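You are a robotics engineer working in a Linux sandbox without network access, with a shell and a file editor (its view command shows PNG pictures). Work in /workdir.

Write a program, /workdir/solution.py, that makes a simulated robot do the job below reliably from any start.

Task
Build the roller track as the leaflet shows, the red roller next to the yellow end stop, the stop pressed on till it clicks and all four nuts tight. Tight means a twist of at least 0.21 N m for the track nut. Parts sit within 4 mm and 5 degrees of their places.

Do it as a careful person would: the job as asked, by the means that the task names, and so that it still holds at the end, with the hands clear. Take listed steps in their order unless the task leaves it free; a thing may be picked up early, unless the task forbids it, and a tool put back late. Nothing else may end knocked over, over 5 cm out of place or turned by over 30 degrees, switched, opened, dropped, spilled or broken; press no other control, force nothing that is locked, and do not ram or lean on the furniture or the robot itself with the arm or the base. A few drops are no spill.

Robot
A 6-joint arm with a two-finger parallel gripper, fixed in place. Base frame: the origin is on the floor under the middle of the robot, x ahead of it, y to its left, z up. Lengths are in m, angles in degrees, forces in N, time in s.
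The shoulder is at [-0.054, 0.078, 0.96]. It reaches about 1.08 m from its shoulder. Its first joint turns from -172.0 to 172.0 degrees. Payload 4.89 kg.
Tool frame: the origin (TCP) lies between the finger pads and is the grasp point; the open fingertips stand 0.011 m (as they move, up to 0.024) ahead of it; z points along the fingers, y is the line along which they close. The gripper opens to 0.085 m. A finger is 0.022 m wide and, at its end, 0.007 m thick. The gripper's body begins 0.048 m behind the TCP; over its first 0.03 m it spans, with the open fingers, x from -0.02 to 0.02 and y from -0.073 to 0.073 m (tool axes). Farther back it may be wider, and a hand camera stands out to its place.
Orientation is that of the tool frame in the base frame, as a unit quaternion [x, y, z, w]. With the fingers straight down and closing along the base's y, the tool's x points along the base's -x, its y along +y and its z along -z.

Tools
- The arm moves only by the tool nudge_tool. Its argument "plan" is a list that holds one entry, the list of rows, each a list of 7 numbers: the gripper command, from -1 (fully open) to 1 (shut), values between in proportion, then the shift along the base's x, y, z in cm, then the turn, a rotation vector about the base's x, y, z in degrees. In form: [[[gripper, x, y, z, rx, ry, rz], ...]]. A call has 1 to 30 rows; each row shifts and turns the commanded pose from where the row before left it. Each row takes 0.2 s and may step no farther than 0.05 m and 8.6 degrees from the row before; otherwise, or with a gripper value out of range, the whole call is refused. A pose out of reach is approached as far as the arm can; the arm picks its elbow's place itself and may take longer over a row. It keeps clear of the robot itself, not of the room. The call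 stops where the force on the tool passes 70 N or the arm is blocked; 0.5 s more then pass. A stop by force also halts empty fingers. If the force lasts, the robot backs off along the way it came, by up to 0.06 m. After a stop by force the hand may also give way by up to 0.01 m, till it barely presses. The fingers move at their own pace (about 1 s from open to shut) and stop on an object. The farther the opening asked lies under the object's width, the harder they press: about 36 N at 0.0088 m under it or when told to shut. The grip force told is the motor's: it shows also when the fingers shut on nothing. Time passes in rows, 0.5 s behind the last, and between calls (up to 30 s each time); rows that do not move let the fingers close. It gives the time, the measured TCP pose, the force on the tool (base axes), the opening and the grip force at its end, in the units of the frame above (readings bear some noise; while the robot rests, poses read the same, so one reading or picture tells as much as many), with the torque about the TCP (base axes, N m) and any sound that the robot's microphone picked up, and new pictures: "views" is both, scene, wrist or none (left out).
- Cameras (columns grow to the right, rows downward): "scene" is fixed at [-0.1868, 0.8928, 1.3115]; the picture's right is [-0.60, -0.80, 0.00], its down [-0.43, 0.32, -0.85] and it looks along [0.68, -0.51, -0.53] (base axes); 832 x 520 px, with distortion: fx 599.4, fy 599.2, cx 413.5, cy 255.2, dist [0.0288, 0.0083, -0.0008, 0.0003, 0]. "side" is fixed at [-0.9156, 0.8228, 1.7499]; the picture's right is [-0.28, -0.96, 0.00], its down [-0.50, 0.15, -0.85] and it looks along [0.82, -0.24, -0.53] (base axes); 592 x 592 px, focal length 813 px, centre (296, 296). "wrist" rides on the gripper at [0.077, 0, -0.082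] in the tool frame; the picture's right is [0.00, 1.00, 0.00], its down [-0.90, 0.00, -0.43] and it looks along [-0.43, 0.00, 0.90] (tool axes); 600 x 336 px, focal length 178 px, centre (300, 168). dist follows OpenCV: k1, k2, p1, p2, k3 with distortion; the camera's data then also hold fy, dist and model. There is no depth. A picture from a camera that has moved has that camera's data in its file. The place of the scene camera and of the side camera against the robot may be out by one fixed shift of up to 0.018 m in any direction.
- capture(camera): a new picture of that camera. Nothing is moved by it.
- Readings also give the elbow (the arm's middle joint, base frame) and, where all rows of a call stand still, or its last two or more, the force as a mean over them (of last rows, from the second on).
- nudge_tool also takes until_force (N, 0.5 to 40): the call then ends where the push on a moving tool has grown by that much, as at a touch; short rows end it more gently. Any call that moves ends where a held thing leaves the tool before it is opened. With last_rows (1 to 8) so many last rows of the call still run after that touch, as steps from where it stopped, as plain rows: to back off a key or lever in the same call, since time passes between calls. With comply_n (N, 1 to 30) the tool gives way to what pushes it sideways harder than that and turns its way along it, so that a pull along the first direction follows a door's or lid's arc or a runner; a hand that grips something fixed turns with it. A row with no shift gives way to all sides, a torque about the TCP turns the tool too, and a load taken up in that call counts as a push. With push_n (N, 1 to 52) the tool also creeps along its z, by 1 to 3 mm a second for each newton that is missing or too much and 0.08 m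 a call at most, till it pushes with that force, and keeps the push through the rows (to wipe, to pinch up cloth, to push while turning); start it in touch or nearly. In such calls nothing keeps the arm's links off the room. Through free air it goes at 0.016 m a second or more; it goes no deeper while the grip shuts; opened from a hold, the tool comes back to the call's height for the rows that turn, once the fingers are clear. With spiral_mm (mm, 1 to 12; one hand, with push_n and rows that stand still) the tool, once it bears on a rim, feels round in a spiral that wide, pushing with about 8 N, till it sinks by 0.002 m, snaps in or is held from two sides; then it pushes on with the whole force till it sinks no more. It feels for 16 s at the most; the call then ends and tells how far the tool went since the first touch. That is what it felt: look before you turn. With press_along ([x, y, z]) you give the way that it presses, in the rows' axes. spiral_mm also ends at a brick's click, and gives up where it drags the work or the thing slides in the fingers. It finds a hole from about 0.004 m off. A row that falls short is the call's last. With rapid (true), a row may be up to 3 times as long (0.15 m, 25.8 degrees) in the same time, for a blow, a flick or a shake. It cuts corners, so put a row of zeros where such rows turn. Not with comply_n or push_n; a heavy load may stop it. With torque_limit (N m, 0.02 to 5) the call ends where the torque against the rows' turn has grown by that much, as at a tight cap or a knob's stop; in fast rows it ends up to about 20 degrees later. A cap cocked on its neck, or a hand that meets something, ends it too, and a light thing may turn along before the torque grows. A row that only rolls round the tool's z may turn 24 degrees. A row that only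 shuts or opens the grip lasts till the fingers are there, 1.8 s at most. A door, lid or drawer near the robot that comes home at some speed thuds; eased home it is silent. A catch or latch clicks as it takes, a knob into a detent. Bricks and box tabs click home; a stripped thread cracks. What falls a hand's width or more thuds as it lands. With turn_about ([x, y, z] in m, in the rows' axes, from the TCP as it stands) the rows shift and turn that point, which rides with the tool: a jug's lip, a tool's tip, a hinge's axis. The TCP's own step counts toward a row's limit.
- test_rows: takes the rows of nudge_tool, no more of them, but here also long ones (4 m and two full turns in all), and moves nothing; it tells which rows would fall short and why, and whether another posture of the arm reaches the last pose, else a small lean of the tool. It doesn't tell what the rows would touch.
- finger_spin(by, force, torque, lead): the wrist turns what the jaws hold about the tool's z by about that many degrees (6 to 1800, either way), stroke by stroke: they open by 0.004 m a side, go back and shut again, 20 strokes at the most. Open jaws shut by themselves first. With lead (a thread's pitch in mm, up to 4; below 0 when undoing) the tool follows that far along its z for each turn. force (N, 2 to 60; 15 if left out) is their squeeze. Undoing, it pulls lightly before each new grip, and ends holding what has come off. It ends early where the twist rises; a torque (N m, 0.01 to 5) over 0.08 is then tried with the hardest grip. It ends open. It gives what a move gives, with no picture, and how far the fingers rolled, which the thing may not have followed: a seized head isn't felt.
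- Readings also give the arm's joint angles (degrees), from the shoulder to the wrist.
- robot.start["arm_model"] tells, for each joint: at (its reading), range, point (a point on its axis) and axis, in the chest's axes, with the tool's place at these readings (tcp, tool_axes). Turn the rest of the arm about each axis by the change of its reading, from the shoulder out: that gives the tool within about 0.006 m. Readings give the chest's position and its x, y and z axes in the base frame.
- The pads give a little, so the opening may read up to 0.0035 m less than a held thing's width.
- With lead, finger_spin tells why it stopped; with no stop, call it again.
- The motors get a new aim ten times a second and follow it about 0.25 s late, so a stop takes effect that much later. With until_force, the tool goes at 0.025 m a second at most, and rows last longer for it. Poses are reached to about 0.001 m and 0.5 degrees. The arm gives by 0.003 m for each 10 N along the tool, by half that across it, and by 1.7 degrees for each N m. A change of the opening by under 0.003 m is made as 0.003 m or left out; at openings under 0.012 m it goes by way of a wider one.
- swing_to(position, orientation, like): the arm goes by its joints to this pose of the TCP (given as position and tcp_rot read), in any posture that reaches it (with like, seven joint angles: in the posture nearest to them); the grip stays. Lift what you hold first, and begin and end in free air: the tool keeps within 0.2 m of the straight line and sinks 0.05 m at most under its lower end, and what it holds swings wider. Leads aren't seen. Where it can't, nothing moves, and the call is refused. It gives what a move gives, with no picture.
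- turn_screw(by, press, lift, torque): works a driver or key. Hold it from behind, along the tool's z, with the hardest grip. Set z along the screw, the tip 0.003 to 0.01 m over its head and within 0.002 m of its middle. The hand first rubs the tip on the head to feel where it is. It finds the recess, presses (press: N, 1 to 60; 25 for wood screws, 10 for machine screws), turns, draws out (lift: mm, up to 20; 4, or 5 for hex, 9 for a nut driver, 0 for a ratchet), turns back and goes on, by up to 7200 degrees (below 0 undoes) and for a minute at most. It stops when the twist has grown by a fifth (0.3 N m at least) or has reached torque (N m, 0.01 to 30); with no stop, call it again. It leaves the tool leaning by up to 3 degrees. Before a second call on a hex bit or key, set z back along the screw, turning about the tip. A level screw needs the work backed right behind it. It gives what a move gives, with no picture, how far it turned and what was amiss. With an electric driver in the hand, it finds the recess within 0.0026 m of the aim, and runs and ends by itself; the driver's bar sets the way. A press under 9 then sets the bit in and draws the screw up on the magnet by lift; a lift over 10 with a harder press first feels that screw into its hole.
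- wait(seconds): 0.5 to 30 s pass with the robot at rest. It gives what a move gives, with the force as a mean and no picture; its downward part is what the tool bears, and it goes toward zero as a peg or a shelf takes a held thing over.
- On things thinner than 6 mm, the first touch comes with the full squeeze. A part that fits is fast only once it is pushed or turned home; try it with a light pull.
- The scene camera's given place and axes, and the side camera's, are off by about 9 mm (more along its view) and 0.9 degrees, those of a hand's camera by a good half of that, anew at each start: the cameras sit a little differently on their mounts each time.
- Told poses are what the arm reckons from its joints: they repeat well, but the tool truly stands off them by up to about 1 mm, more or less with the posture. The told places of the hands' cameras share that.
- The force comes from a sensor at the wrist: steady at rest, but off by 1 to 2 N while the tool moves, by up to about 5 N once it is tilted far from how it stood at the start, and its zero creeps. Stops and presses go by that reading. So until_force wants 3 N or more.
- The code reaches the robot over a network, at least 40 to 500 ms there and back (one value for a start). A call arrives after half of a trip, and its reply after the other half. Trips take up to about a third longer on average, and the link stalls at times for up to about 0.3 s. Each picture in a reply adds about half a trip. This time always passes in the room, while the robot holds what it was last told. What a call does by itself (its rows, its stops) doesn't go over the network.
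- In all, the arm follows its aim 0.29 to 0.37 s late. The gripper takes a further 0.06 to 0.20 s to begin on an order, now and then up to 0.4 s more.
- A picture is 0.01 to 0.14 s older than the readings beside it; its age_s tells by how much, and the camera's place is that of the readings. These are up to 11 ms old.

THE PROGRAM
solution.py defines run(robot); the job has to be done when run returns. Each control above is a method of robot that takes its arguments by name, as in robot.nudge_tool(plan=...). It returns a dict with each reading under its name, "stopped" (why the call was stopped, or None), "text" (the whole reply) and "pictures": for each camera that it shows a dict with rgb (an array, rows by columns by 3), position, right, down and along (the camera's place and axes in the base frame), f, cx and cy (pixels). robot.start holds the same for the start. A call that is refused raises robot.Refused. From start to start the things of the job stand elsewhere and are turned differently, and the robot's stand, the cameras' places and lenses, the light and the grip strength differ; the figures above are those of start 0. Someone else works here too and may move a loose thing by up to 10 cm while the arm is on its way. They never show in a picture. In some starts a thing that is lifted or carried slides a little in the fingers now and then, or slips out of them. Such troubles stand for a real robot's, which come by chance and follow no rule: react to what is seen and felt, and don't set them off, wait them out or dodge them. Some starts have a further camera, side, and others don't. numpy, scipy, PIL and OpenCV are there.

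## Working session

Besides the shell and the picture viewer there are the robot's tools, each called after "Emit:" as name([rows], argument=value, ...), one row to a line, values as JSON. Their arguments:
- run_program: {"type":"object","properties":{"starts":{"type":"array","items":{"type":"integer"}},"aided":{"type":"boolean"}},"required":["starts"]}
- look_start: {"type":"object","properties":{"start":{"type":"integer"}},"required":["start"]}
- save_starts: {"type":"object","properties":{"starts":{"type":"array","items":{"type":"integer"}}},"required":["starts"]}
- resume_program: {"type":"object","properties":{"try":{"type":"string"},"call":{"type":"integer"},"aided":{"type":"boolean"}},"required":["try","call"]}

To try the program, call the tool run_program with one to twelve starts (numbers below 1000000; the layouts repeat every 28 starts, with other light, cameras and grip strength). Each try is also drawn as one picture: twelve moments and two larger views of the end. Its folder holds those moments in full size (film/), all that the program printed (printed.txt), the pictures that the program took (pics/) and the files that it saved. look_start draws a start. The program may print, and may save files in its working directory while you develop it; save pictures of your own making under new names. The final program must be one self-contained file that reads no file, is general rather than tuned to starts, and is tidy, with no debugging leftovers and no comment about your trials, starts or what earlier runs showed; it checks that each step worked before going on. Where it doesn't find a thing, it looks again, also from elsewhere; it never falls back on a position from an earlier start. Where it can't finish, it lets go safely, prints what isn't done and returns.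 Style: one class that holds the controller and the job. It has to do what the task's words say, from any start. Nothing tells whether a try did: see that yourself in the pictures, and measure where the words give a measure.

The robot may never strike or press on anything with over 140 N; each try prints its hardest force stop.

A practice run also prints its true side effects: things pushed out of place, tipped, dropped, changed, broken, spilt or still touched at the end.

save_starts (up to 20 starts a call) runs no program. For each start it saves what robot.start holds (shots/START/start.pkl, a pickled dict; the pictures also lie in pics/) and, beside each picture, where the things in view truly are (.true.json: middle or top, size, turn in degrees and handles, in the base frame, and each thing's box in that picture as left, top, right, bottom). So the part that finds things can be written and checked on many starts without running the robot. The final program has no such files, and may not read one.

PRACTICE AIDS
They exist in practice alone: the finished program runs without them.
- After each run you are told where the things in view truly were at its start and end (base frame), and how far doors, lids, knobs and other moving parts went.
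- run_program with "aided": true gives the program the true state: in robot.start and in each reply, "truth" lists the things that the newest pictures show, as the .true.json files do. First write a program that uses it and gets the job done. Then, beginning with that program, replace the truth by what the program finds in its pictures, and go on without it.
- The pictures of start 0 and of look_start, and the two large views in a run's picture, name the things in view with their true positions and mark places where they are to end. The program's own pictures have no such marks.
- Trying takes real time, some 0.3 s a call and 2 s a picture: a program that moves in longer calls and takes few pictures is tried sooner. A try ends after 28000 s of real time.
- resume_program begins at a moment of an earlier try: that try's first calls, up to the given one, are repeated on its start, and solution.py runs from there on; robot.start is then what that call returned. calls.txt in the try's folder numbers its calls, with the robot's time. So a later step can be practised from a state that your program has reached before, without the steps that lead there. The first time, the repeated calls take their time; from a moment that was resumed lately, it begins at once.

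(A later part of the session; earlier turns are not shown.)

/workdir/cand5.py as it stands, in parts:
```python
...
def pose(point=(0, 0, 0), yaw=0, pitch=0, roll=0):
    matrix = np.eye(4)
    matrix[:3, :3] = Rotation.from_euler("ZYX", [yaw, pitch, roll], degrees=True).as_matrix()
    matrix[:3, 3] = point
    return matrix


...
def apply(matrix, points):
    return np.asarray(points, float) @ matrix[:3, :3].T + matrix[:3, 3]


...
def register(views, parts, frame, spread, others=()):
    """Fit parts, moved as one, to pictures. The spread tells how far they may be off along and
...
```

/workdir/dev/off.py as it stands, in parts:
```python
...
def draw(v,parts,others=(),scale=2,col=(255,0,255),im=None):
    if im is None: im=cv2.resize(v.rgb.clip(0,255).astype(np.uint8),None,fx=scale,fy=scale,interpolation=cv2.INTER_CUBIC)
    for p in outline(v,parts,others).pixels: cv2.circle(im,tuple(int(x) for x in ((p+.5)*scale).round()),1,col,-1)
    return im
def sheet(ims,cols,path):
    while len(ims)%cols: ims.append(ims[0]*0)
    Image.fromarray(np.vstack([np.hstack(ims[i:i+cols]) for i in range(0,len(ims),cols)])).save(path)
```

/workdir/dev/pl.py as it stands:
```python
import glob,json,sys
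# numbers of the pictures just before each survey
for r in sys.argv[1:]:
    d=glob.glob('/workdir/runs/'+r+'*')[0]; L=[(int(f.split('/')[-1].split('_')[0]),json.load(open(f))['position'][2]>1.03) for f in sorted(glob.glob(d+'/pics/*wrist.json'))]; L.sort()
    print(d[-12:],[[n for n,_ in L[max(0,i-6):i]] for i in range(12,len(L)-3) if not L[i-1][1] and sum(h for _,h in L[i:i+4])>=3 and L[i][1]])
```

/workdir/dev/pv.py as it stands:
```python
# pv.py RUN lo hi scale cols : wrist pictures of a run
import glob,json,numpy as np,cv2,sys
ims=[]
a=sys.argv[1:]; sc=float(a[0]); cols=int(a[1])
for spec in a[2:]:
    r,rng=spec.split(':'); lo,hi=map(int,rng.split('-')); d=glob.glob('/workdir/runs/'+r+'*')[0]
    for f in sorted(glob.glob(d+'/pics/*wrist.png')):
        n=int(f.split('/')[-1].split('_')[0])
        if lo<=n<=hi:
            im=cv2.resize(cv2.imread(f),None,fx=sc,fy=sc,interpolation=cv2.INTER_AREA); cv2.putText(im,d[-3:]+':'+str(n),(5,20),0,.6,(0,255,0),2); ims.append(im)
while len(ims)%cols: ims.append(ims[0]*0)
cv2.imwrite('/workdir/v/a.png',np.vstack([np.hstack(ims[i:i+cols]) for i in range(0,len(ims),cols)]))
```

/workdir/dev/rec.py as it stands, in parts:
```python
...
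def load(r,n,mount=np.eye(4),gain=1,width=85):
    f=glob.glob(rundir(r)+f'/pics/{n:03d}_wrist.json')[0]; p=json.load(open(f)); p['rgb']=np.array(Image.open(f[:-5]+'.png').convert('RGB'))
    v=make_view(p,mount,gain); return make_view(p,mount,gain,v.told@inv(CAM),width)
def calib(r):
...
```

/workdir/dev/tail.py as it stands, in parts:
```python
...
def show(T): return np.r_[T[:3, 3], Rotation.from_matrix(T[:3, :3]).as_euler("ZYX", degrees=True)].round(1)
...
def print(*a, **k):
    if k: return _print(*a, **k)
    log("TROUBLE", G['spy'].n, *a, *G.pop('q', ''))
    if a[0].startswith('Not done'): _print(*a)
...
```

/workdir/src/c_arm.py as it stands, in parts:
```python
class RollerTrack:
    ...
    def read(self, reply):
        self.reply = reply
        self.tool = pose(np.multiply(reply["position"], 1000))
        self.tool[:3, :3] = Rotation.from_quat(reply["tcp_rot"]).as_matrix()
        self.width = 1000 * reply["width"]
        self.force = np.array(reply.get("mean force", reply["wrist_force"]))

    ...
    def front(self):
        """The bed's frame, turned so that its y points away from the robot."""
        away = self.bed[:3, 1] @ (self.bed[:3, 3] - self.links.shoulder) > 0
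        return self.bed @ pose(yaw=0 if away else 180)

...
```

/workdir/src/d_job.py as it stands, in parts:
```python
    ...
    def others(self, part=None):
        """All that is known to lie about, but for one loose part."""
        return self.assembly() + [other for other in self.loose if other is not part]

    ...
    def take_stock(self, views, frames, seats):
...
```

Emit:
run_program(starts=[246,247,248,249,250,252,253,265,264,268])

```text
start 246: the program ran to its end; ended at 1186 s after 498 calls; force stops 0; side effects: none; picture: runs/041_start246/film.png
truly, at the start (base frame, m): track bed middle [0.635, 0.569, 0.769], turned -46.0 degrees; side rail middle [0.706, 0.369, 0.755], turned 43.0 degrees; keeper bar middle [0.875, 0.365, 0.755], turned 48.0 degrees; side rail middle [0.785, 0.353, 0.755], turned 45.0 degrees; keeper bar middle [0.916, 0.328, 0.755], turned 48.0 degrees; track roller middle [0.338, 0.77, 0.76], turned -45.0 degrees; track roller middle [0.369, 0.74, 0.76], turned -45.0 degrees; track roller middle [0.399, 0.709, 0.76], turned -45.0 degrees; track roller middle [0.248, 0.862, 0.76], turned -45.0 degrees; track roller middle [0.278, 0.831, 0.76], turned -45.0 degrees; brake roller middle [0.308, 0.801, 0.76], turned -45.0 degrees; track nut middle [0.329, 0.567, 0.748], turned 170.0 degrees; track nut middle [0.388, 0.521, 0.748], turned -177.0 degrees; track nut middle [0.513, 0.481, 0.748], turned -37.0 degrees; track nut middle [0.453, 0.438, 0.748], turned -91.0 degrees; end stop middle [0.583, 0.376, 0.749], turned -136.0 degrees
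truly, at the end (base frame, m): track bed middle [0.631, 0.563, 0.769], turned -46.0 degrees; side rail middle [0.567, 0.502, 0.763], turned -46.0 degrees; keeper bar middle [0.693, 0.624, 0.781], turned -46.0 degrees; side rail middle [0.693, 0.624, 0.763], turned -46.0 degrees; keeper bar middle [0.567, 0.503, 0.781], turned -46.0 degrees; track roller middle [0.616, 0.579, 0.772], turned -46.0 degrees; track roller middle [0.586, 0.611, 0.772], turned -46.0 degrees; track roller middle [0.556, 0.641, 0.772], turned -46.0 degrees; track roller middle [0.675, 0.517, 0.772], turned -46.0 degrees; track roller middle [0.646, 0.548, 0.772], turned -46.0 degrees; brake roller middle [0.704, 0.487, 0.772], turned -46.0 degrees; track nut middle [0.788, 0.526, 0.792], turned 90.0 degrees; track nut middle [0.6, 0.723, 0.792], turned -146.0 degrees; track nut middle [0.473, 0.601, 0.792], turned 69.0 degrees; track nut middle [0.661, 0.404, 0.792], turned 130.0 degrees; end stop middle [0.728, 0.462, 0.779], turned -46.0 degrees
Fitting a rail: the rail is not where it was seen.

start 247: the program ran to its end; ended at 1307 s after 510 calls; force stops 0; side effects: none; picture: runs/041_start247/film.png
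truly, at the start (base frame, m): track bed middle [0.653, 0.569, 0.769], turned -44.0 degrees; side rail middle [0.749, 0.4, 0.755], turned 44.0 degrees; keeper bar middle [0.847, 0.27, 0.755], turned 52.0 degrees; side rail middle [0.857, 0.42, 0.755], turned 48.0 degrees; keeper bar middle [0.891, 0.235, 0.755], turned 52.0 degrees; track roller middle [0.399, 0.828, 0.76], turned -60.0 degrees; track roller middle [0.42, 0.791, 0.76], turned -60.0 degrees; track roller middle [0.442, 0.754, 0.76], turned -60.0 degrees; track roller middle [0.334, 0.94, 0.76], turned -60.0 degrees; track roller middle [0.356, 0.903, 0.76], turned -60.0 degrees; brake roller middle [0.377, 0.866, 0.76], turned -60.0 degrees; track nut middle [0.352, 0.612, 0.748], turned 153.0 degrees; track nut middle [0.424, 0.534, 0.748], turned -92.0 degrees; track nut middle [0.475, 0.499, 0.748], turned 150.0 degrees; track nut middle [0.484, 0.438, 0.748], turned -129.0 degrees; end stop middle [0.609, 0.374, 0.749], turned 42.0 degrees
truly, at the end (base frame, m): track bed middle [0.636, 0.55, 0.769], turned -45.0 degrees; side rail middle [0.573, 0.488, 0.763], turned -45.0 degrees; keeper bar middle [0.698, 0.612, 0.781], turned -45.0 degrees; side rail middle [0.698, 0.611, 0.763], turned -45.0 degrees; keeper bar middle [0.573, 0.488, 0.781], turned -45.0 degrees; track roller middle [0.621, 0.565, 0.772], turned -46.0 degrees; track roller middle [0.59, 0.597, 0.772], turned -45.0 degrees; track roller middle [0.56, 0.627, 0.772], turned -46.0 degrees; track roller middle [0.681, 0.505, 0.772], turned -46.0 degrees; track roller middle [0.651, 0.534, 0.772], turned -46.0 degrees; brake roller middle [0.711, 0.472, 0.772], turned -46.0 degrees; track nut middle [0.794, 0.515, 0.792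], turned 61.0 degrees; track nut middle [0.603, 0.708, 0.792], turned -57.0 degrees; track nut middle [0.478, 0.585, 0.792], turned -108.0 degrees; track nut middle [0.669, 0.391, 0.792], turned 108.0 degrees; end stop middle [0.735, 0.449, 0.779], turned -46.0 degrees
Fitting a nut: the nut did not get tight.

start 248: the program ran to its end; ended at 1296 s after 569 calls; force stops 0; side effects: none; picture: runs/041_start248/film.png
truly, at the start (base frame, m): track bed middle [0.612, 0.532, 0.769], turned -45.0 degrees; side rail middle [0.74, 0.391, 0.755], turned 44.0 degrees; keeper bar middle [0.867, 0.282, 0.755], turned 36.0 degrees; side rail middle [0.739, 0.301, 0.755], turned 43.0 degrees; keeper bar middle [0.9, 0.236, 0.755], turned 36.0 degrees; track roller middle [0.315, 0.733, 0.76], turned -30.0 degrees; track roller middle [0.353, 0.711, 0.76], turned -30.0 degrees; track roller middle [0.39, 0.689, 0.76], turned -30.0 degrees; track roller middle [0.204, 0.798, 0.76], turned -30.0 degrees; track roller middle [0.241, 0.776, 0.76], turned -30.0 degrees; brake roller middle [0.278, 0.754, 0.76], turned -30.0 degrees; track nut middle [0.462, 0.476, 0.748], turned -38.0 degrees; track nut middle [0.418, 0.521, 0.748], turned -33.0 degrees; track nut middle [0.514, 0.433, 0.748], turned 37.0 degrees; track nut middle [0.428, 0.425, 0.748], turned 54.0 degrees; end stop middle [0.556, 0.287, 0.749], turned 89.0 degrees
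truly, at the end (base frame, m): track bed middle [0.612, 0.532, 0.769], turned -45.0 degrees; side rail middle [0.55, 0.471, 0.763], turned -45.0 degrees; keeper bar middle [0.673, 0.594, 0.781], turned -45.0 degrees; side rail middle [0.673, 0.595, 0.763], turned -45.0 degrees; keeper bar middle [0.55, 0.47, 0.781], turned -45.0 degrees; track roller middle [0.597, 0.548, 0.772], turned -45.0 degrees; track roller middle [0.566, 0.579, 0.772], turned -45.0 degrees; track roller middle [0.535, 0.608, 0.772], turned -45.0 degrees; track roller middle [0.656, 0.487, 0.772], turned -45.0 degrees; track roller middle [0.627, 0.517, 0.772], turned -45.0 degrees; brake roller middle [0.687, 0.457, 0.772], turned -45.0 degrees; track nut middle [0.577, 0.69, 0.792], turned 13.0 degrees; track nut middle [0.646, 0.374, 0.792], turned -173.0 degrees; track nut middle [0.453, 0.565, 0.792], turned 144.0 degrees; track nut middle [0.77, 0.498, 0.792], turned -35.0 degrees; end stop middle [0.712, 0.433, 0.779], turned -45.0 degrees
Fitting a stop: it slipped out of the fingers.
Fitting a stop: it slipped out of the fingers.
Fitting a stop: it slipped out of the fingers.
Fitting a stop: it slipped out of the fingers.

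start 249: the program ran to its end; ended at 1420 s after 590 calls; force stops 0; side effects: none; picture: runs/041_start249/film.png
truly, at the start (base frame, m): track bed middle [0.929, -0.077, 0.769], turned -93.0 degrees; side rail middle [0.891, -0.308, 0.755], turned 4.0 degrees; keeper bar middle [0.903, -0.46, 0.755], turned -4.0 degrees; side rail middle [0.922, -0.367, 0.755], turned -4.0 degrees; keeper bar middle [0.898, -0.516, 0.755], turned -4.0 degrees; track roller middle [0.859, 0.236, 0.76], turned -100.0 degrees; track roller middle [0.852, 0.193, 0.76], turned -100.0 degrees; track roller middle [0.845, 0.151, 0.76], turned -100.0 degrees; track roller middle [0.88, 0.363, 0.76], turned -100.0 degrees; track roller middle [0.873, 0.32, 0.76], turned -100.0 degrees; brake roller middle [0.866, 0.278, 0.76], turned -100.0 degrees; track nut middle [0.773, 0.033, 0.748], turned -103.0 degrees; track nut middle [0.705, 0.063, 0.748], turned -117.0 degrees; track nut middle [0.736, -0.08, 0.748], turned 104.0 degrees; track nut middle [0.708, -0.021, 0.748], turned -112.0 degrees; end stop middle [0.702, -0.194, 0.749], turned -61.0 degrees
truly, at the end (base frame, m): track bed middle [0.855, -0.072, 0.769], turned -93.0 degrees; side rail middle [0.766, -0.067, 0.763], turned -93.0 degrees; keeper bar middle [0.942, -0.077, 0.781], turned -93.0 degrees; side rail middle [0.942, -0.076, 0.763], turned -93.0 degrees; keeper bar middle [0.768, -0.067, 0.781], turned -93.0 degrees; track roller middle [0.856, -0.05, 0.772], turned -93.0 degrees; track roller middle [0.858, -0.006, 0.772], turned -93.0 degrees; track roller middle [0.861, 0.036, 0.772], turned -93.0 degrees; track roller middle [0.852, -0.135, 0.772], turned -93.0 degrees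; track roller middle [0.854, -0.092, 0.772], turned -93.0 degrees; brake roller middle [0.848, -0.178, 0.772], turned -93.0 degrees; track nut middle [0.935, -0.213, 0.792], turned -175.0 degrees; track nut middle [0.95, 0.059, 0.792], turned -82.0 degrees; track nut middle [0.759, -0.203, 0.792], turned -23.0 degrees; track nut middle [0.775, 0.069, 0.792], turned 7.0 degrees; end stop middle [0.847, -0.213, 0.779], turned -93.0 degrees
Fitting a rail: it slipped out of the fingers.

start 250: the program ran to its end; ended at 1127 s after 509 calls; force stops 0; side effects: none; picture: runs/041_start250/film.png
truly, at the start (base frame, m): track bed middle [0.575, -0.476, 0.769], turned -134.0 degrees; side rail middle [0.387, -0.603, 0.755], turned -45.0 degrees; keeper bar middle [0.287, -0.706, 0.755], turned -42.0 degrees; side rail middle [0.462, -0.769, 0.755], turned -48.0 degrees; keeper bar middle [0.249, -0.748, 0.755], turned -42.0 degrees; track roller middle [0.809, -0.266, 0.76], turned -146.0 degrees; track roller middle [0.773, -0.29, 0.76], turned -146.0 degrees; track roller middle [0.738, -0.313, 0.76], turned -146.0 degrees; track roller middle [0.916, -0.194, 0.76], turned -146.0 degrees; track roller middle [0.881, -0.218, 0.76], turned -146.0 degrees; brake roller middle [0.845, -0.242, 0.76], turned -146.0 degrees; track nut middle [0.605, -0.233, 0.748], turned 174.0 degrees; track nut middle [0.51, -0.29, 0.748], turned -127.0 degrees; track nut middle [0.376, -0.364, 0.748], turned 66.0 degrees; track nut middle [0.326, -0.42, 0.748], turned -1.0 degrees; end stop middle [0.383, -0.473, 0.749], turned -39.0 degrees
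truly, at the end (base frame, m): track bed middle [0.575, -0.476, 0.769], turned -134.0 degrees; side rail middle [0.512, -0.415, 0.763], turned -134.0 degrees; keeper bar middle [0.639, -0.537, 0.781], turned -134.0 degrees; side rail middle [0.639, -0.537, 0.763], turned -134.0 degrees; keeper bar middle [0.512, -0.415, 0.781], turned -134.0 degrees; track roller middle [0.589, -0.46, 0.772], turned -134.0 degrees; track roller middle [0.62, -0.428, 0.772], turned -134.0 degrees; track roller middle [0.65, -0.398, 0.772], turned -134.0 degrees; track roller middle [0.531, -0.521, 0.772], turned -134.0 degrees; track roller middle [0.56, -0.49, 0.772], turned -134.0 degrees; brake roller middle [0.501, -0.552, 0.772], turned -134.0 degrees; track nut middle [0.606, -0.317, 0.792], turned -84.0 degrees; track nut middle [0.733, -0.439, 0.792], turned -81.0 degrees; track nut middle [0.544, -0.635, 0.792], turned 12.0 degrees; track nut middle [0.417, -0.513, 0.792], turned -110.0 degrees; end stop middle [0.477, -0.577, 0.779], turned 46.0 degrees
Fitting a rail: the rail is not where it was seen.
Fitting a stop: the gripper can't get at the stop.

start 252: the program ran to its end; ended at 1110 s after 498 calls; force stops 0; side effects: none; picture: runs/041_start252/film.png
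truly, at the start (base frame, m): track bed middle [0.651, 0.454, 0.769], turned -44.0 degrees; side rail middle [0.785, 0.285, 0.755], turned 49.0 degrees; keeper bar middle [0.857, 0.122, 0.755], turned 49.0 degrees; side rail middle [0.753, 0.184, 0.755], turned 45.0 degrees; keeper bar middle [0.899, 0.085, 0.755], turned 49.0 degrees; track roller middle [0.351, 0.632, 0.76], turned -53.0 degrees; track roller middle [0.377, 0.598, 0.76], turned -53.0 degrees; track roller middle [0.404, 0.564, 0.76], turned -53.0 degrees; track roller middle [0.273, 0.734, 0.76], turned -53.0 degrees; track roller middle [0.299, 0.7, 0.76], turned -53.0 degrees; brake roller middle [0.325, 0.666, 0.76], turned -53.0 degrees; track nut middle [0.442, 0.422, 0.748], turned -175.0 degrees; track nut middle [0.413, 0.367, 0.748], turned 21.0 degrees; track nut middle [0.507, 0.302, 0.748], turned -45.0 degrees; track nut middle [0.496, 0.401, 0.748], turned -24.0 degrees; end stop middle [0.594, 0.234, 0.749], turned 152.0 degrees
truly, at the end (base frame, m): track bed middle [0.651, 0.454, 0.769], turned -44.0 degrees; side rail middle [0.59, 0.391, 0.763], turned -44.0 degrees; keeper bar middle [0.711, 0.518, 0.781], turned -44.0 degrees; side rail middle [0.712, 0.518, 0.763], turned -44.0 degrees; keeper bar middle [0.59, 0.39, 0.781], turned -44.0 degrees; track roller middle [0.635, 0.468, 0.772], turned -44.0 degrees; track roller middle [0.603, 0.499, 0.772], turned -44.0 degrees; track roller middle [0.573, 0.529, 0.772], turned -44.0 degrees; track roller middle [0.697, 0.41, 0.772], turned -44.0 degrees; track roller middle [0.666, 0.439, 0.772], turned -44.0 degrees; brake roller middle [0.728, 0.38, 0.772], turned -44.0 degrees; track nut middle [0.613, 0.612, 0.792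], turned -129.0 degrees; track nut middle [0.81, 0.424, 0.792], turned -51.0 degrees; track nut middle [0.689, 0.297, 0.792], turned -157.0 degrees; track nut middle [0.492, 0.484, 0.792], turned 100.0 degrees; end stop middle [0.753, 0.357, 0.779], turned -44.0 degrees
Fitting a rail: something is in the way to the rail.

start 253: the program ran to its end; ended at 1759 s after 676 calls; force stops 0; side effects: none; picture: runs/041_start253/film.png
truly, at the start (base frame, m): track bed middle [0.728, 0.504, 0.769], turned -42.0 degrees; side rail middle [0.812, 0.297, 0.755], turned 48.0 degrees; keeper bar middle [0.997, 0.28, 0.755], turned 45.0 degrees; side rail middle [0.898, 0.311, 0.755], turned 45.0 degrees; keeper bar middle [1.037, 0.241, 0.755], turned 45.0 degrees; track roller middle [0.45, 0.734, 0.76], turned -17.0 degrees; track roller middle [0.491, 0.721, 0.76], turned -17.0 degrees; track roller middle [0.532, 0.708, 0.76], turned -17.0 degrees; track roller middle [0.327, 0.772, 0.76], turned -17.0 degrees; track roller middle [0.368, 0.76, 0.76], turned -17.0 degrees; brake roller middle [0.409, 0.747, 0.76], turned -17.0 degrees; track nut middle [0.482, 0.469, 0.748], turned -27.0 degrees; track nut middle [0.389, 0.476, 0.748], turned -28.0 degrees; track nut middle [0.55, 0.433, 0.748], turned -29.0 degrees; track nut middle [0.633, 0.377, 0.748], turned 120.0 degrees; end stop middle [0.687, 0.295, 0.749], turned -87.0 degrees
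truly, at the end (base frame, m): track bed middle [0.688, 0.47, 0.769], turned -42.0 degrees; side rail middle [0.627, 0.405, 0.763], turned -42.0 degrees; keeper bar middle [0.747, 0.535, 0.781], turned -42.0 degrees; side rail middle [0.747, 0.535, 0.763], turned -42.0 degrees; keeper bar middle [0.629, 0.405, 0.781], turned -42.0 degrees; track roller middle [0.672, 0.484, 0.772], turned -42.0 degrees; track roller middle [0.64, 0.515, 0.772], turned -42.0 degrees; track roller middle [0.608, 0.543, 0.772], turned -42.0 degrees; track roller middle [0.734, 0.427, 0.772], turned -42.0 degrees; track roller middle [0.703, 0.456, 0.772], turned -42.0 degrees; brake roller middle [0.767, 0.397, 0.772], turned -43.0 degrees; track nut middle [0.528, 0.496, 0.792], turned 84.0 degrees; track nut middle [0.847, 0.443, 0.792], turned -94.0 degrees; track nut middle [0.647, 0.626, 0.792], turned 45.0 degrees; track nut middle [0.729, 0.313, 0.792], turned 6.0 degrees; end stop middle [0.792, 0.374, 0.779], turned -42.0 degrees
Fitting a rail: something is in the way to the rail.
Fitting a rail: the rail is not where it was seen.
Fitting a rail: something is in the way to the rail.
Fitting a rail: the rail is not where it was seen.
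Fitting a rail: something is in the way to the rail.
Fitting a rail: the gripper can't get at the rail.
Fitting a rail: the rail does not sit right.
Fitting a bar: the bar does not go in.

start 265: the program ran to its end; ended at 1197 s after 500 calls; force stops 0; side effects: none; picture: runs/041_start265/film.png
truly, at the start (base frame, m): track bed middle [0.63, 0.58, 0.769], turned 138.0 degrees; side rail middle [0.765, 0.409, 0.755], turned -135.0 degrees; keeper bar middle [0.812, 0.269, 0.755], turned 55.0 degrees; side rail middle [0.794, 0.344, 0.755], turned 46.0 degrees; keeper bar middle [0.857, 0.237, 0.755], turned 55.0 degrees; track roller middle [0.401, 0.83, 0.76], turned -62.0 degrees; track roller middle [0.421, 0.792, 0.76], turned -62.0 degrees; track roller middle [0.441, 0.754, 0.76], turned -62.0 degrees; track roller middle [0.34, 0.944, 0.76], turned -62.0 degrees; track roller middle [0.36, 0.906, 0.76], turned -62.0 degrees; brake roller middle [0.38, 0.868, 0.76], turned -62.0 degrees; track nut middle [0.311, 0.591, 0.748], turned -136.0 degrees; track nut middle [0.51, 0.443, 0.748], turned -119.0 degrees; track nut middle [0.42, 0.481, 0.748], turned 63.0 degrees; track nut middle [0.492, 0.387, 0.748], turned 62.0 degrees; end stop middle [0.572, 0.344, 0.749], turned 35.0 degrees
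truly, at the end (base frame, m): track bed middle [0.62, 0.57, 0.769], turned 138.0 degrees; side rail middle [0.561, 0.504, 0.763], turned 138.0 degrees; keeper bar middle [0.68, 0.635, 0.781], turned -43.0 degrees; side rail middle [0.68, 0.635, 0.763], turned -43.0 degrees; keeper bar middle [0.561, 0.505, 0.781], turned -42.0 degrees; track roller middle [0.638, 0.556, 0.772], turned -42.0 degrees; track roller middle [0.668, 0.527, 0.772], turned -42.0 degrees; track roller middle [0.701, 0.498, 0.772], turned -43.0 degrees; track roller middle [0.572, 0.613, 0.772], turned -43.0 degrees; track roller middle [0.605, 0.584, 0.772], turned -42.0 degrees; brake roller middle [0.541, 0.642, 0.772], turned -42.0 degrees; track nut middle [0.461, 0.597, 0.792], turned -46.0 degrees; track nut middle [0.78, 0.543, 0.792], turned -172.0 degrees; track nut middle [0.661, 0.413, 0.792], turned -84.0 degrees; track nut middle [0.579, 0.727, 0.792], turned 114.0 degrees; end stop middle [0.516, 0.665, 0.779], turned 138.0 degrees
Fitting a rail: something is in the way to the rail.

start 264: the program ran to its end; ended at 1146 s after 515 calls; force stops 0; side effects: none; picture: runs/041_start264/film.png
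truly, at the start (base frame, m): track bed middle [0.686, 0.573, 0.769], turned -39.0 degrees; side rail middle [0.761, 0.338, 0.755], turned 38.0 degrees; keeper bar middle [0.923, 0.315, 0.755], turned 38.0 degrees; side rail middle [0.82, 0.309, 0.755], turned 46.0 degrees; keeper bar middle [0.957, 0.271, 0.755], turned 38.0 degrees; track roller middle [0.456, 0.809, 0.76], turned -51.0 degrees; track roller middle [0.484, 0.776, 0.76], turned -51.0 degrees; track roller middle [0.511, 0.742, 0.76], turned -51.0 degrees; track roller middle [0.375, 0.91, 0.76], turned -51.0 degrees; track roller middle [0.402, 0.876, 0.76], turned -51.0 degrees; brake roller middle [0.429, 0.843, 0.76], turned -51.0 degrees; track nut middle [0.41, 0.524, 0.748], turned -78.0 degrees; track nut middle [0.46, 0.56, 0.748], turned 109.0 degrees; track nut middle [0.481, 0.45, 0.748], turned -60.0 degrees; track nut middle [0.516, 0.489, 0.748], turned -146.0 degrees; end stop middle [0.6, 0.333, 0.749], turned -107.0 degrees
truly, at the end (base frame, m): track bed middle [0.642, 0.529, 0.769], turned -39.0 degrees; side rail middle [0.585, 0.461, 0.763], turned -39.0 degrees; keeper bar middle [0.696, 0.598, 0.781], turned -39.0 degrees; side rail middle [0.697, 0.598, 0.763], turned -39.0 degrees; keeper bar middle [0.585, 0.461, 0.781], turned -39.0 degrees; track roller middle [0.625, 0.544, 0.772], turned -39.0 degrees; track roller middle [0.591, 0.572, 0.772], turned -39.0 degrees; track roller middle [0.558, 0.598, 0.772], turned -39.0 degrees; track roller middle [0.691, 0.49, 0.772], turned -39.0 degrees; track roller middle [0.657, 0.516, 0.772], turned -39.0 degrees; brake roller middle [0.725, 0.462, 0.772], turned -39.0 degrees; track nut middle [0.481, 0.547, 0.792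], turned 26.0 degrees; track nut middle [0.692, 0.375, 0.792], turned -15.0 degrees; track nut middle [0.591, 0.683, 0.792], turned -17.0 degrees; track nut middle [0.803, 0.512, 0.792], turned 101.0 degrees; end stop middle [0.751, 0.441, 0.779], turned 141.0 degrees

start 268: the program ran to its end; ended at 1101 s after 480 calls; force stops 0; side effects: none; picture: runs/041_start268/film.png
truly, at the start (base frame, m): track bed middle [0.644, 0.496, 0.769], turned -47.0 degrees; side rail middle [0.734, 0.311, 0.755], turned 46.0 degrees; keeper bar middle [0.884, 0.248, 0.755], turned 46.0 degrees; side rail middle [0.766, 0.24, 0.755], turned 43.0 degrees; keeper bar middle [0.924, 0.209, 0.755], turned 46.0 degrees; track roller middle [0.414, 0.719, 0.76], turned -76.0 degrees; track roller middle [0.425, 0.677, 0.76], turned -76.0 degrees; track roller middle [0.435, 0.635, 0.76], turned -76.0 degrees; track roller middle [0.383, 0.844, 0.76], turned -76.0 degrees; track roller middle [0.393, 0.802, 0.76], turned -76.0 degrees; brake roller middle [0.404, 0.76, 0.76], turned -76.0 degrees; track nut middle [0.35, 0.486, 0.748], turned -65.0 degrees; track nut middle [0.421, 0.484, 0.748], turned -127.0 degrees; track nut middle [0.476, 0.413, 0.748], turned -151.0 degrees; track nut middle [0.468, 0.335, 0.748], turned -129.0 degrees; end stop middle [0.559, 0.352, 0.749], turned 51.0 degrees
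truly, at the end (base frame, m): track bed middle [0.644, 0.496, 0.769], turned -47.0 degrees; side rail middle [0.579, 0.437, 0.763], turned -47.0 degrees; keeper bar middle [0.708, 0.555, 0.781], turned -47.0 degrees; side rail middle [0.708, 0.556, 0.763], turned -47.0 degrees; keeper bar middle [0.58, 0.436, 0.781], turned -47.0 degrees; track roller middle [0.629, 0.512, 0.772], turned -47.0 degrees; track roller middle [0.599, 0.544, 0.772], turned -47.0 degrees; track roller middle [0.57, 0.576, 0.772], turned -47.0 degrees; track roller middle [0.687, 0.45, 0.772], turned -47.0 degrees; track roller middle [0.658, 0.482, 0.772], turned -47.0 degrees; brake roller middle [0.716, 0.418, 0.772], turned -47.0 degrees; track nut middle [0.672, 0.336, 0.792], turned 152.0 degrees; track nut middle [0.487, 0.536, 0.792], turned -26.0 degrees; track nut middle [0.616, 0.656, 0.792], turned -108.0 degrees; track nut middle [0.801, 0.456, 0.792], turned 158.0 degrees; end stop middle [0.74, 0.393, 0.779], turned -47.0 degrees
```

```bash
cd /workdir && md5sum solution.py cand5.py runs/041_start253/solution.py && python dev/pl.py 041_start253 041_start250 041_start252 041_start265 041_start246 041_start248
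```

```text
9c83dafa0681afd8cb57d061ca8d6558  solution.py
9c83dafa0681afd8cb57d061ca8d6558  cand5.py
9c83dafa0681afd8cb57d061ca8d6558  runs/041_start253/solution.py
041_start253 [[14, 16, 17, 19, 20, 24], [29, 30, 32, 33, 35, 38], [40, 41, 43, 44, 45, 49], [53, 55, 56, 57, 58, 62], [64, 65, 66, 68, 69, 72], [190, 191, 196, 201, 203, 206], [409, 412, 417, 420, 424, 427]]
041_start250 [[14, 15, 17, 18, 20, 23], [397, 405, 406, 441, 448, 449]]
041_start252 [[14, 15, 17, 18, 20, 23]]
041_start265 [[50, 53, 56, 59, 66, 69]]
041_start246 [[14, 16, 17, 19, 20, 24]]
041_start248 [[393, 394, 434, 441, 442, 475], [484, 485, 487, 488, 489, 491], [498, 499, 500, 501, 502, 505], [516, 517, 519, 533, 547, 549]]
```

View /workdir/runs/041_start253/film.png

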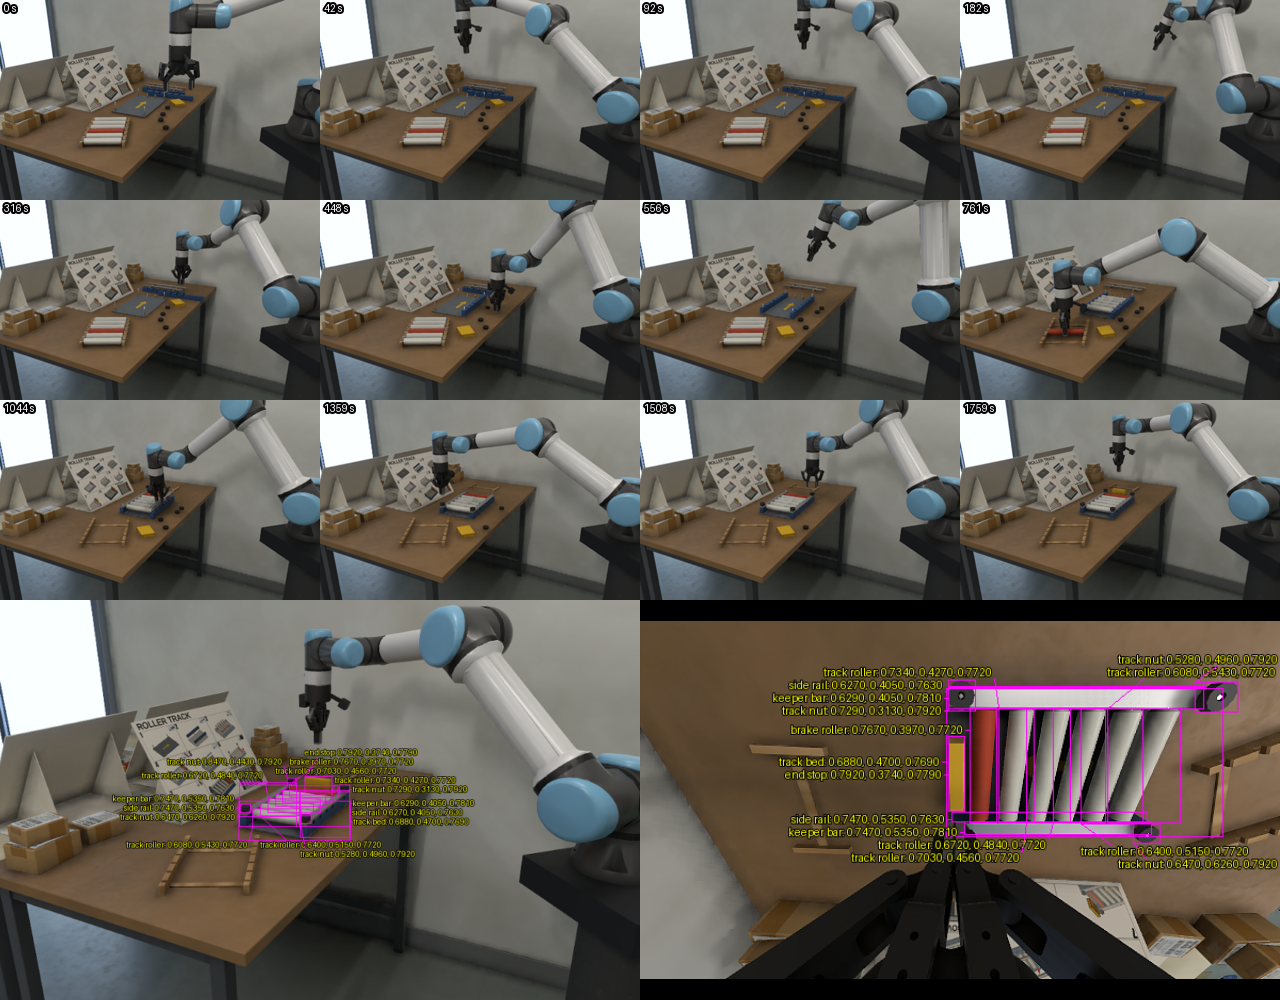

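```bash
cd /workdir && python dev/pv.py 0.85 3 041_start253:19-24 041_start253:30-32 041_start253:38-38 041_start253:49-49 041_start253:62-62 041_start253:66-66 041_start253:72-72 041_start253:76-90
```

```text
(no output)
```

View /workdir/v/a.png

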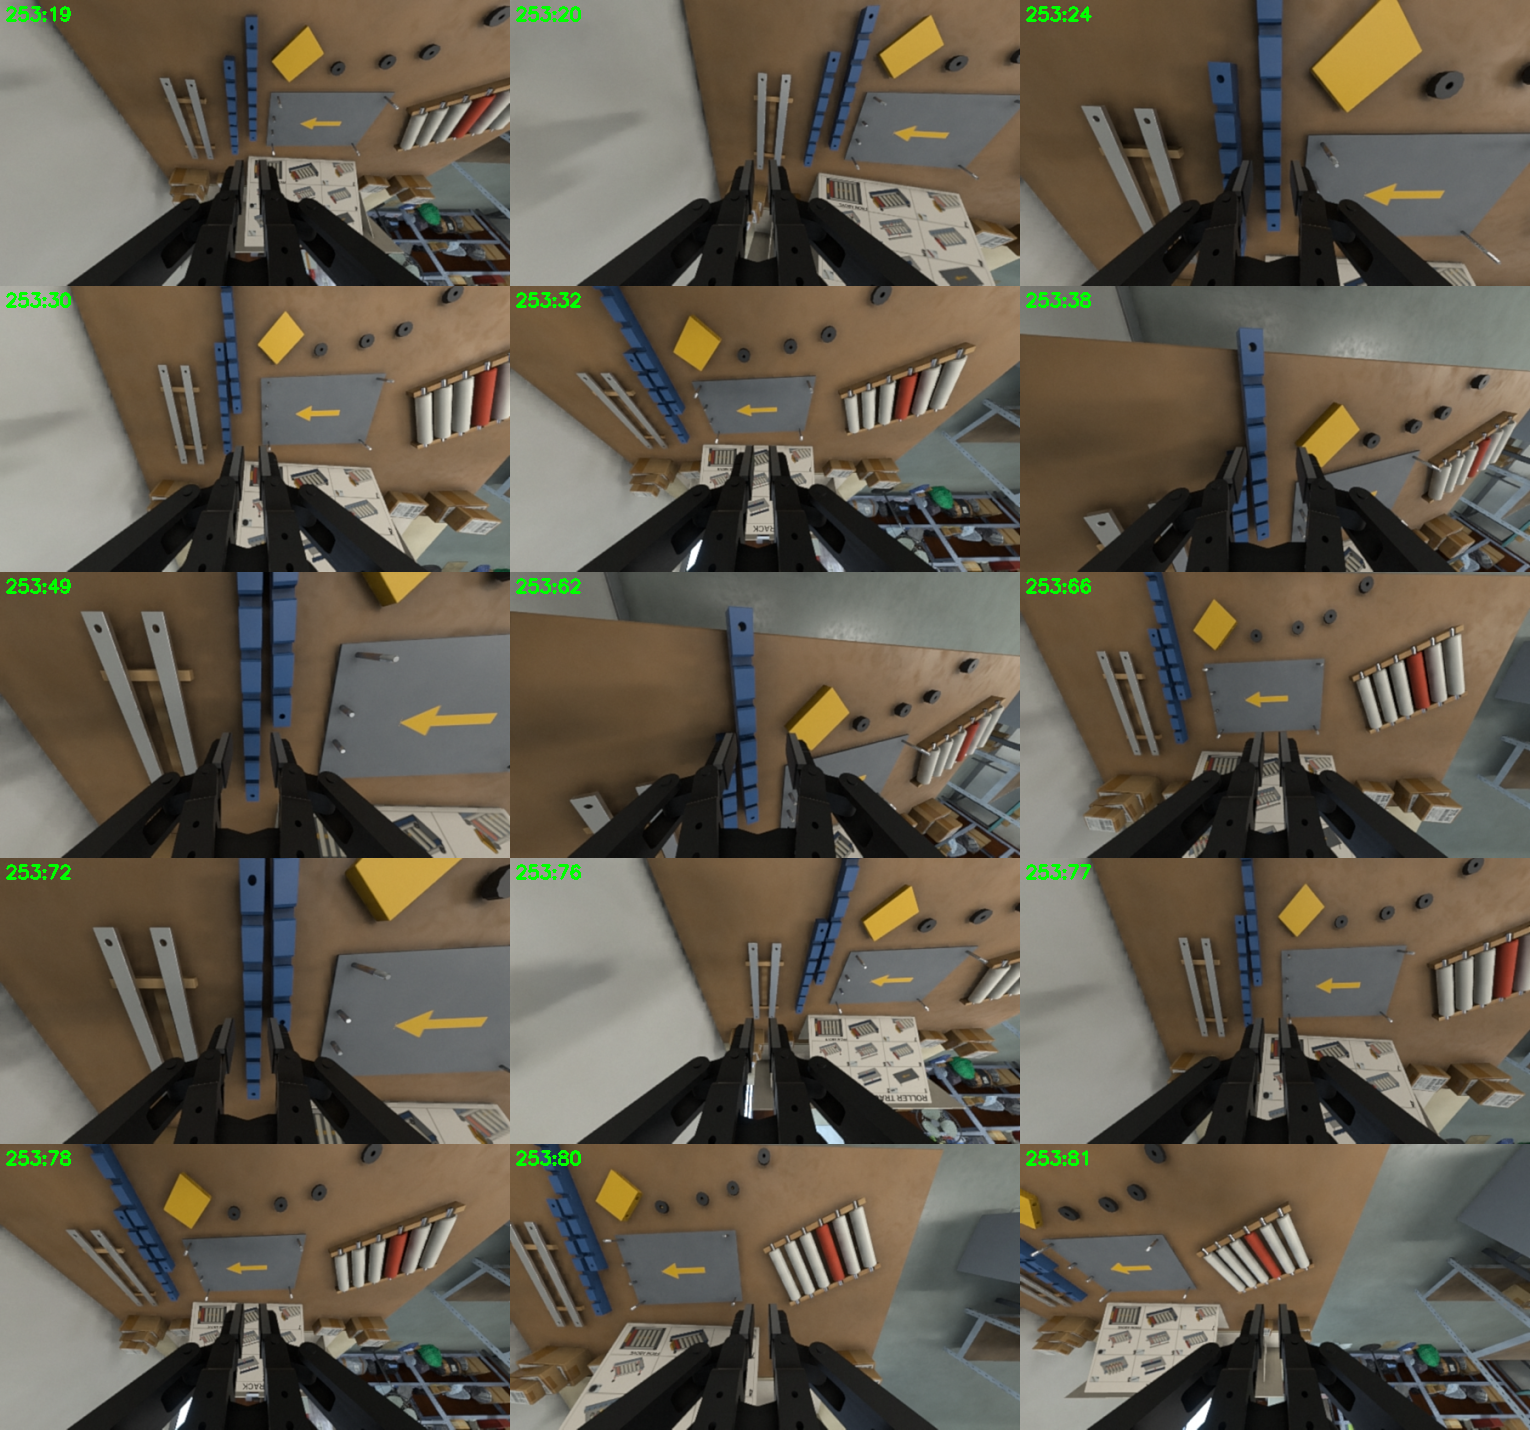

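```bash
cd /workdir && cat dev/rec.py; echo ------; cat dev/off.py; echo ------; ls dev; ls runs/041_start253/pics | grep wrist.png | head -45 | tr '\n' ' '
```

```text
# rebuild views of a final run from its pictures alone
exec(open('/workdir/dev/off.py').read())
CAM=np.eye(4); CAM[:3,:3]=Rotation.from_matrix(np.transpose([[0,1,0],[-.9015,0,-.4327],[-.4327,0,.9015]])).as_matrix(); CAM[:3,3]=77,0,-82
def nums(r): return sorted(int(f.split('/')[-1].split('_')[0]) for f in glob.glob(rundir(r)+'/pics/*wrist.json'))
def load(r,n,mount=np.eye(4),gain=1,width=85):
    f=glob.glob(rundir(r)+f'/pics/{n:03d}_wrist.json')[0]; p=json.load(open(f)); p['rgb']=np.array(Image.open(f[:-5]+'.png').convert('RGB'))
    v=make_view(p,mount,gain); return make_view(p,mount,gain,v.told@inv(CAM),width)
def calib(r):
    j=RollerTrack.__new__(RollerTrack); j.gain=np.ones(3); shots=[]
    for n in nums(r)[:10]:
        v=load(r,n,gain=j.gain)
        if v.camera[2,3]>1150 and not shots: continue
        place,fit=seek_bed(v,740+np.array([-20,0,20]))
        if fit.quality>.6 and len(shots)<7:
            j.bed=levelled(place,place[2,3])
            if not shots: j.balance(v)
            shots+=fit.outlines
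    j.mount,j.bed,miss=solve_mount(shots,j.bed); print(r,len(shots),miss,show(j.mount),show(j.bed))
    return j
def dots(edges,frame,scale=3):
    v=edges.view; im=cv2.resize(v.rgb.clip(0,255).astype(np.uint8),None,fx=scale,fy=scale,interpolation=cv2.INTER_CUBIC)
    agree=~edges.sharp&np.isfinite(edges.found); agree[edges.good]=abs(misfit(edges,frame))<.9
    for p,a,d in zip(edges.pixels,agree,edges.inward):
        c=tuple(int(x) for x in ((p+.5)*scale).round()); col=(0,255,0) if a else (255,0,255)
        cv2.circle(im,c,2,col,-1); cv2.line(im,c,tuple(int(x) for x in ((p+.5+2*d)*scale).round()),col,1)
    return im
------
# offline helpers: load the sources and saved states
import pickle,glob,json,sys,time
from PIL import Image
exec(''.join(open('/workdir/src/'+n+'.py').read() for n in ('a_model','b_vision','c_arm','d_job')))
np.set_printoptions(suppress=True, linewidth=220)
def show(T): return np.r_[T[:3, 3], Rotation.from_matrix(T[:3, :3]).as_euler("ZYX", degrees=True)].round(1)
def rundir(r): return glob.glob('/workdir/runs/'+r+'*')[0] if not r.startswith('/') else r
def job(blob):
    j=RollerTrack.__new__(RollerTrack); j.room=None; vars(j).update(pickle.loads(blob)); return j
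def state(r,n): return job(pickle.load(open(rundir(r)+'/states.pkl','rb'))[n])
_idx={}
def picture(r,told):
    d=rundir(r)
    if d not in _idx: _idx[d]=[(f,json.load(open(f))) for f in sorted(glob.glob(d+'/pics/*wrist.json'))]
    c=[(norm(np.multiply(m['position'],1000)-told[:3,3])+100*norm(m['along']-told[:3,2]),f,m) for f,m in _idx[d]]
    return sorted(c,key=lambda x:x[0])
def view_of(r,info,k=0):
    c=picture(r,info['told']); c=[x for x in c if x[0]<c[0][0]+0.02]
    if len(c)>1:
        c.sort(key=lambda x:abs(int(x[1].split('/')[-1].split('_')[0])-info['n']))
    _,f,m=c[0]; p=dict(m); p['rgb']=np.array(Image.open(f[:-5]+'.png').convert('RGB'))
    v=make_view(p,info['mount'],info['gain'],info['tool'],info['width']); v.file=f; return v
def draw(v,parts,others=(),scale=2,col=(255,0,255),im=None):
    if im is None: im=cv2.resize(v.rgb.clip(0,255).astype(np.uint8),None,fx=scale,fy=scale,interpolation=cv2.INTER_CUBIC)
    for p in outline(v,parts,others).pixels: cv2.circle(im,tuple(int(x) for x in ((p+.5)*scale).round()),1,col,-1)
    return im
def sheet(ims,cols,path):
    while len(ims)%cols: ims.append(ims[0]*0)
    Image.fromarray(np.vstack([np.hstack(ims[i:i+cols]) for i in range(0,len(ims),cols)])).save(path)
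------
ba.py
ba1.py
boss.py
cal.npy
crop.py
ed.py
h.py
h2.py
hull.py
lay.py
lib.py
mg.py
mont.py
ng.py
ns.py
nutdim.py
odd.py
off.py
pl.py
pv.py
r1.py
r2.py
r3.py
r4.py
r5.py
r6.py
r7.py
r8.py
r9.py
rec.py
rl.py
sheet.py
slides.py
sv.py
t1.py
t2.py
t3.py
t4.py
t5.py
t6.py
t7.py
t8.py
t9.py
tail.py
tail_survey.py
tum.py
vf.py
x1.py
x12.py
xbase.py
000_wrist.png 002_wrist.png 004_wrist.png 005_wrist.png 007_wrist.png 008_wrist.png 010_wrist.png 011_wrist.png 013_wrist.png 014_wrist.png 016_wrist.png 017_wrist.png 019_wrist.png 020_wrist.png 024_wrist.png 029_wrist.png 030_wrist.png 032_wrist.png 033_wrist.png 035_wrist.png 038_wrist.png 040_wrist.png 041_wrist.png 043_wrist.png 044_wrist.png 045_wrist.png 049_wrist.png 053_wrist.png 055_wrist.png 056_wrist.png 057_wrist.png 058_wrist.png 062_wrist.png 064_wrist.png 065_wrist.png 066_wrist.png 068_wrist.png 069_wrist.png 072_wrist.png 076_wrist.png 077_wrist.png 078_wrist.png 080_wrist.png 081_wrist.png 092_wrist.png 
```

```bash
cd /workdir && cat > dev/s1.py <<'E'
exec(open('/workdir/dev/rec.py').read())
r='041_start253'
j=calib(r); j.built=[("bed",np.eye(4))]; j.loose=[]; j.bumps=[]; j.held=None; j.table_end=None
j.links=SimpleNamespace(shoulder=np.array([0,0,960.]))
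j.table=j.front()
def stock(ns):
    views=[load(r,n,j.mount,j.gain,12) for n in ns]
    xs=[apply(inv(j.table),v.camera[:3,3])[0] for v in views]; step=200 if xs[-1]>xs[0] else -200
    frames=[j.table@pose(((i-2)*step,-60,0)) for i in range(5)]
    t=time.time(); j.take_stock(views,frames,()); print(ns,round(time.time()-t))
    for k,p in j.loose:
        if k=='rail': print('  ',k,show(p),round(register(views,[(k,p)],p,(.3,.3,.3,.1,.1,.1),[o for o in j.others() if o[1] is not p]).quality,2))
    return views
stock([14,16,17,19,20])
pickle.dump(vars(j),open('/workdir/dev/s253.pkl','wb'))
V=stock([29,30,32,33,35])
rails=[o for o in j.loose if o[0]=='rail']
ims=[draw(v,rails,(),2) for v in V[:3]]+[draw(load(r,38,j.mount,j.gain,36),rails,(),2)]
sheet(ims,2,'/workdir/v/a.png')
stock([40,41,43,44,45]); stock([53,55,56,57,58]); stock([64,65,66,68,69]); stock([76,77,78,80,81])
E
python dev/s1.py
```

```text
041_start253 7 0.27268471628625035 [ 2.   3.3 -1.6  0.3  0.3  0.2] [728.6 504.6 740.7 -42.    0.    0. ]
[14, 16, 17, 19, 20] 29
   rail [897.8 310.8 756.3  44.9   0.   -0.1] 0.88
   rail [812.4 297.7 756.5  48.1  -0.   -0. ] 0.83
[29, 30, 32, 33, 35] 20
   rail [897.6 310.6 756.   45.    0.   -0.1] 0.85
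   rail [811.9 267.1 756.   48.    0.1  -1.1] 0.46
[40, 41, 43, 44, 45] 19
   rail [897.8 310.7 756.2  45.   -0.   -0.1] 0.92
   rail [812.  267.3 756.2  48.1  -0.   -1. ] 0.46
[53, 55, 56, 57, 58] 19
   rail [897.7 310.5 756.   45.    0.   -0.1] 0.89
   rail [784.9 235.8 756.6  48.1  -0.1 -72. ] 0.53
[64, 65, 66, 68, 69] 20
   rail [897.9 310.7 756.2  45.    0.   -0.2] 0.93
   rail [812.1 267.2 756.2  48.1  -0.   -1.1] 0.46
[76, 77, 78, 80, 81] 20
   rail [897.4 310.4 756.3  45.    0.   -0.2] 0.9
   rail [783.7 234.3 757.1  48.1  -0.1 -73.2] 0.47
```

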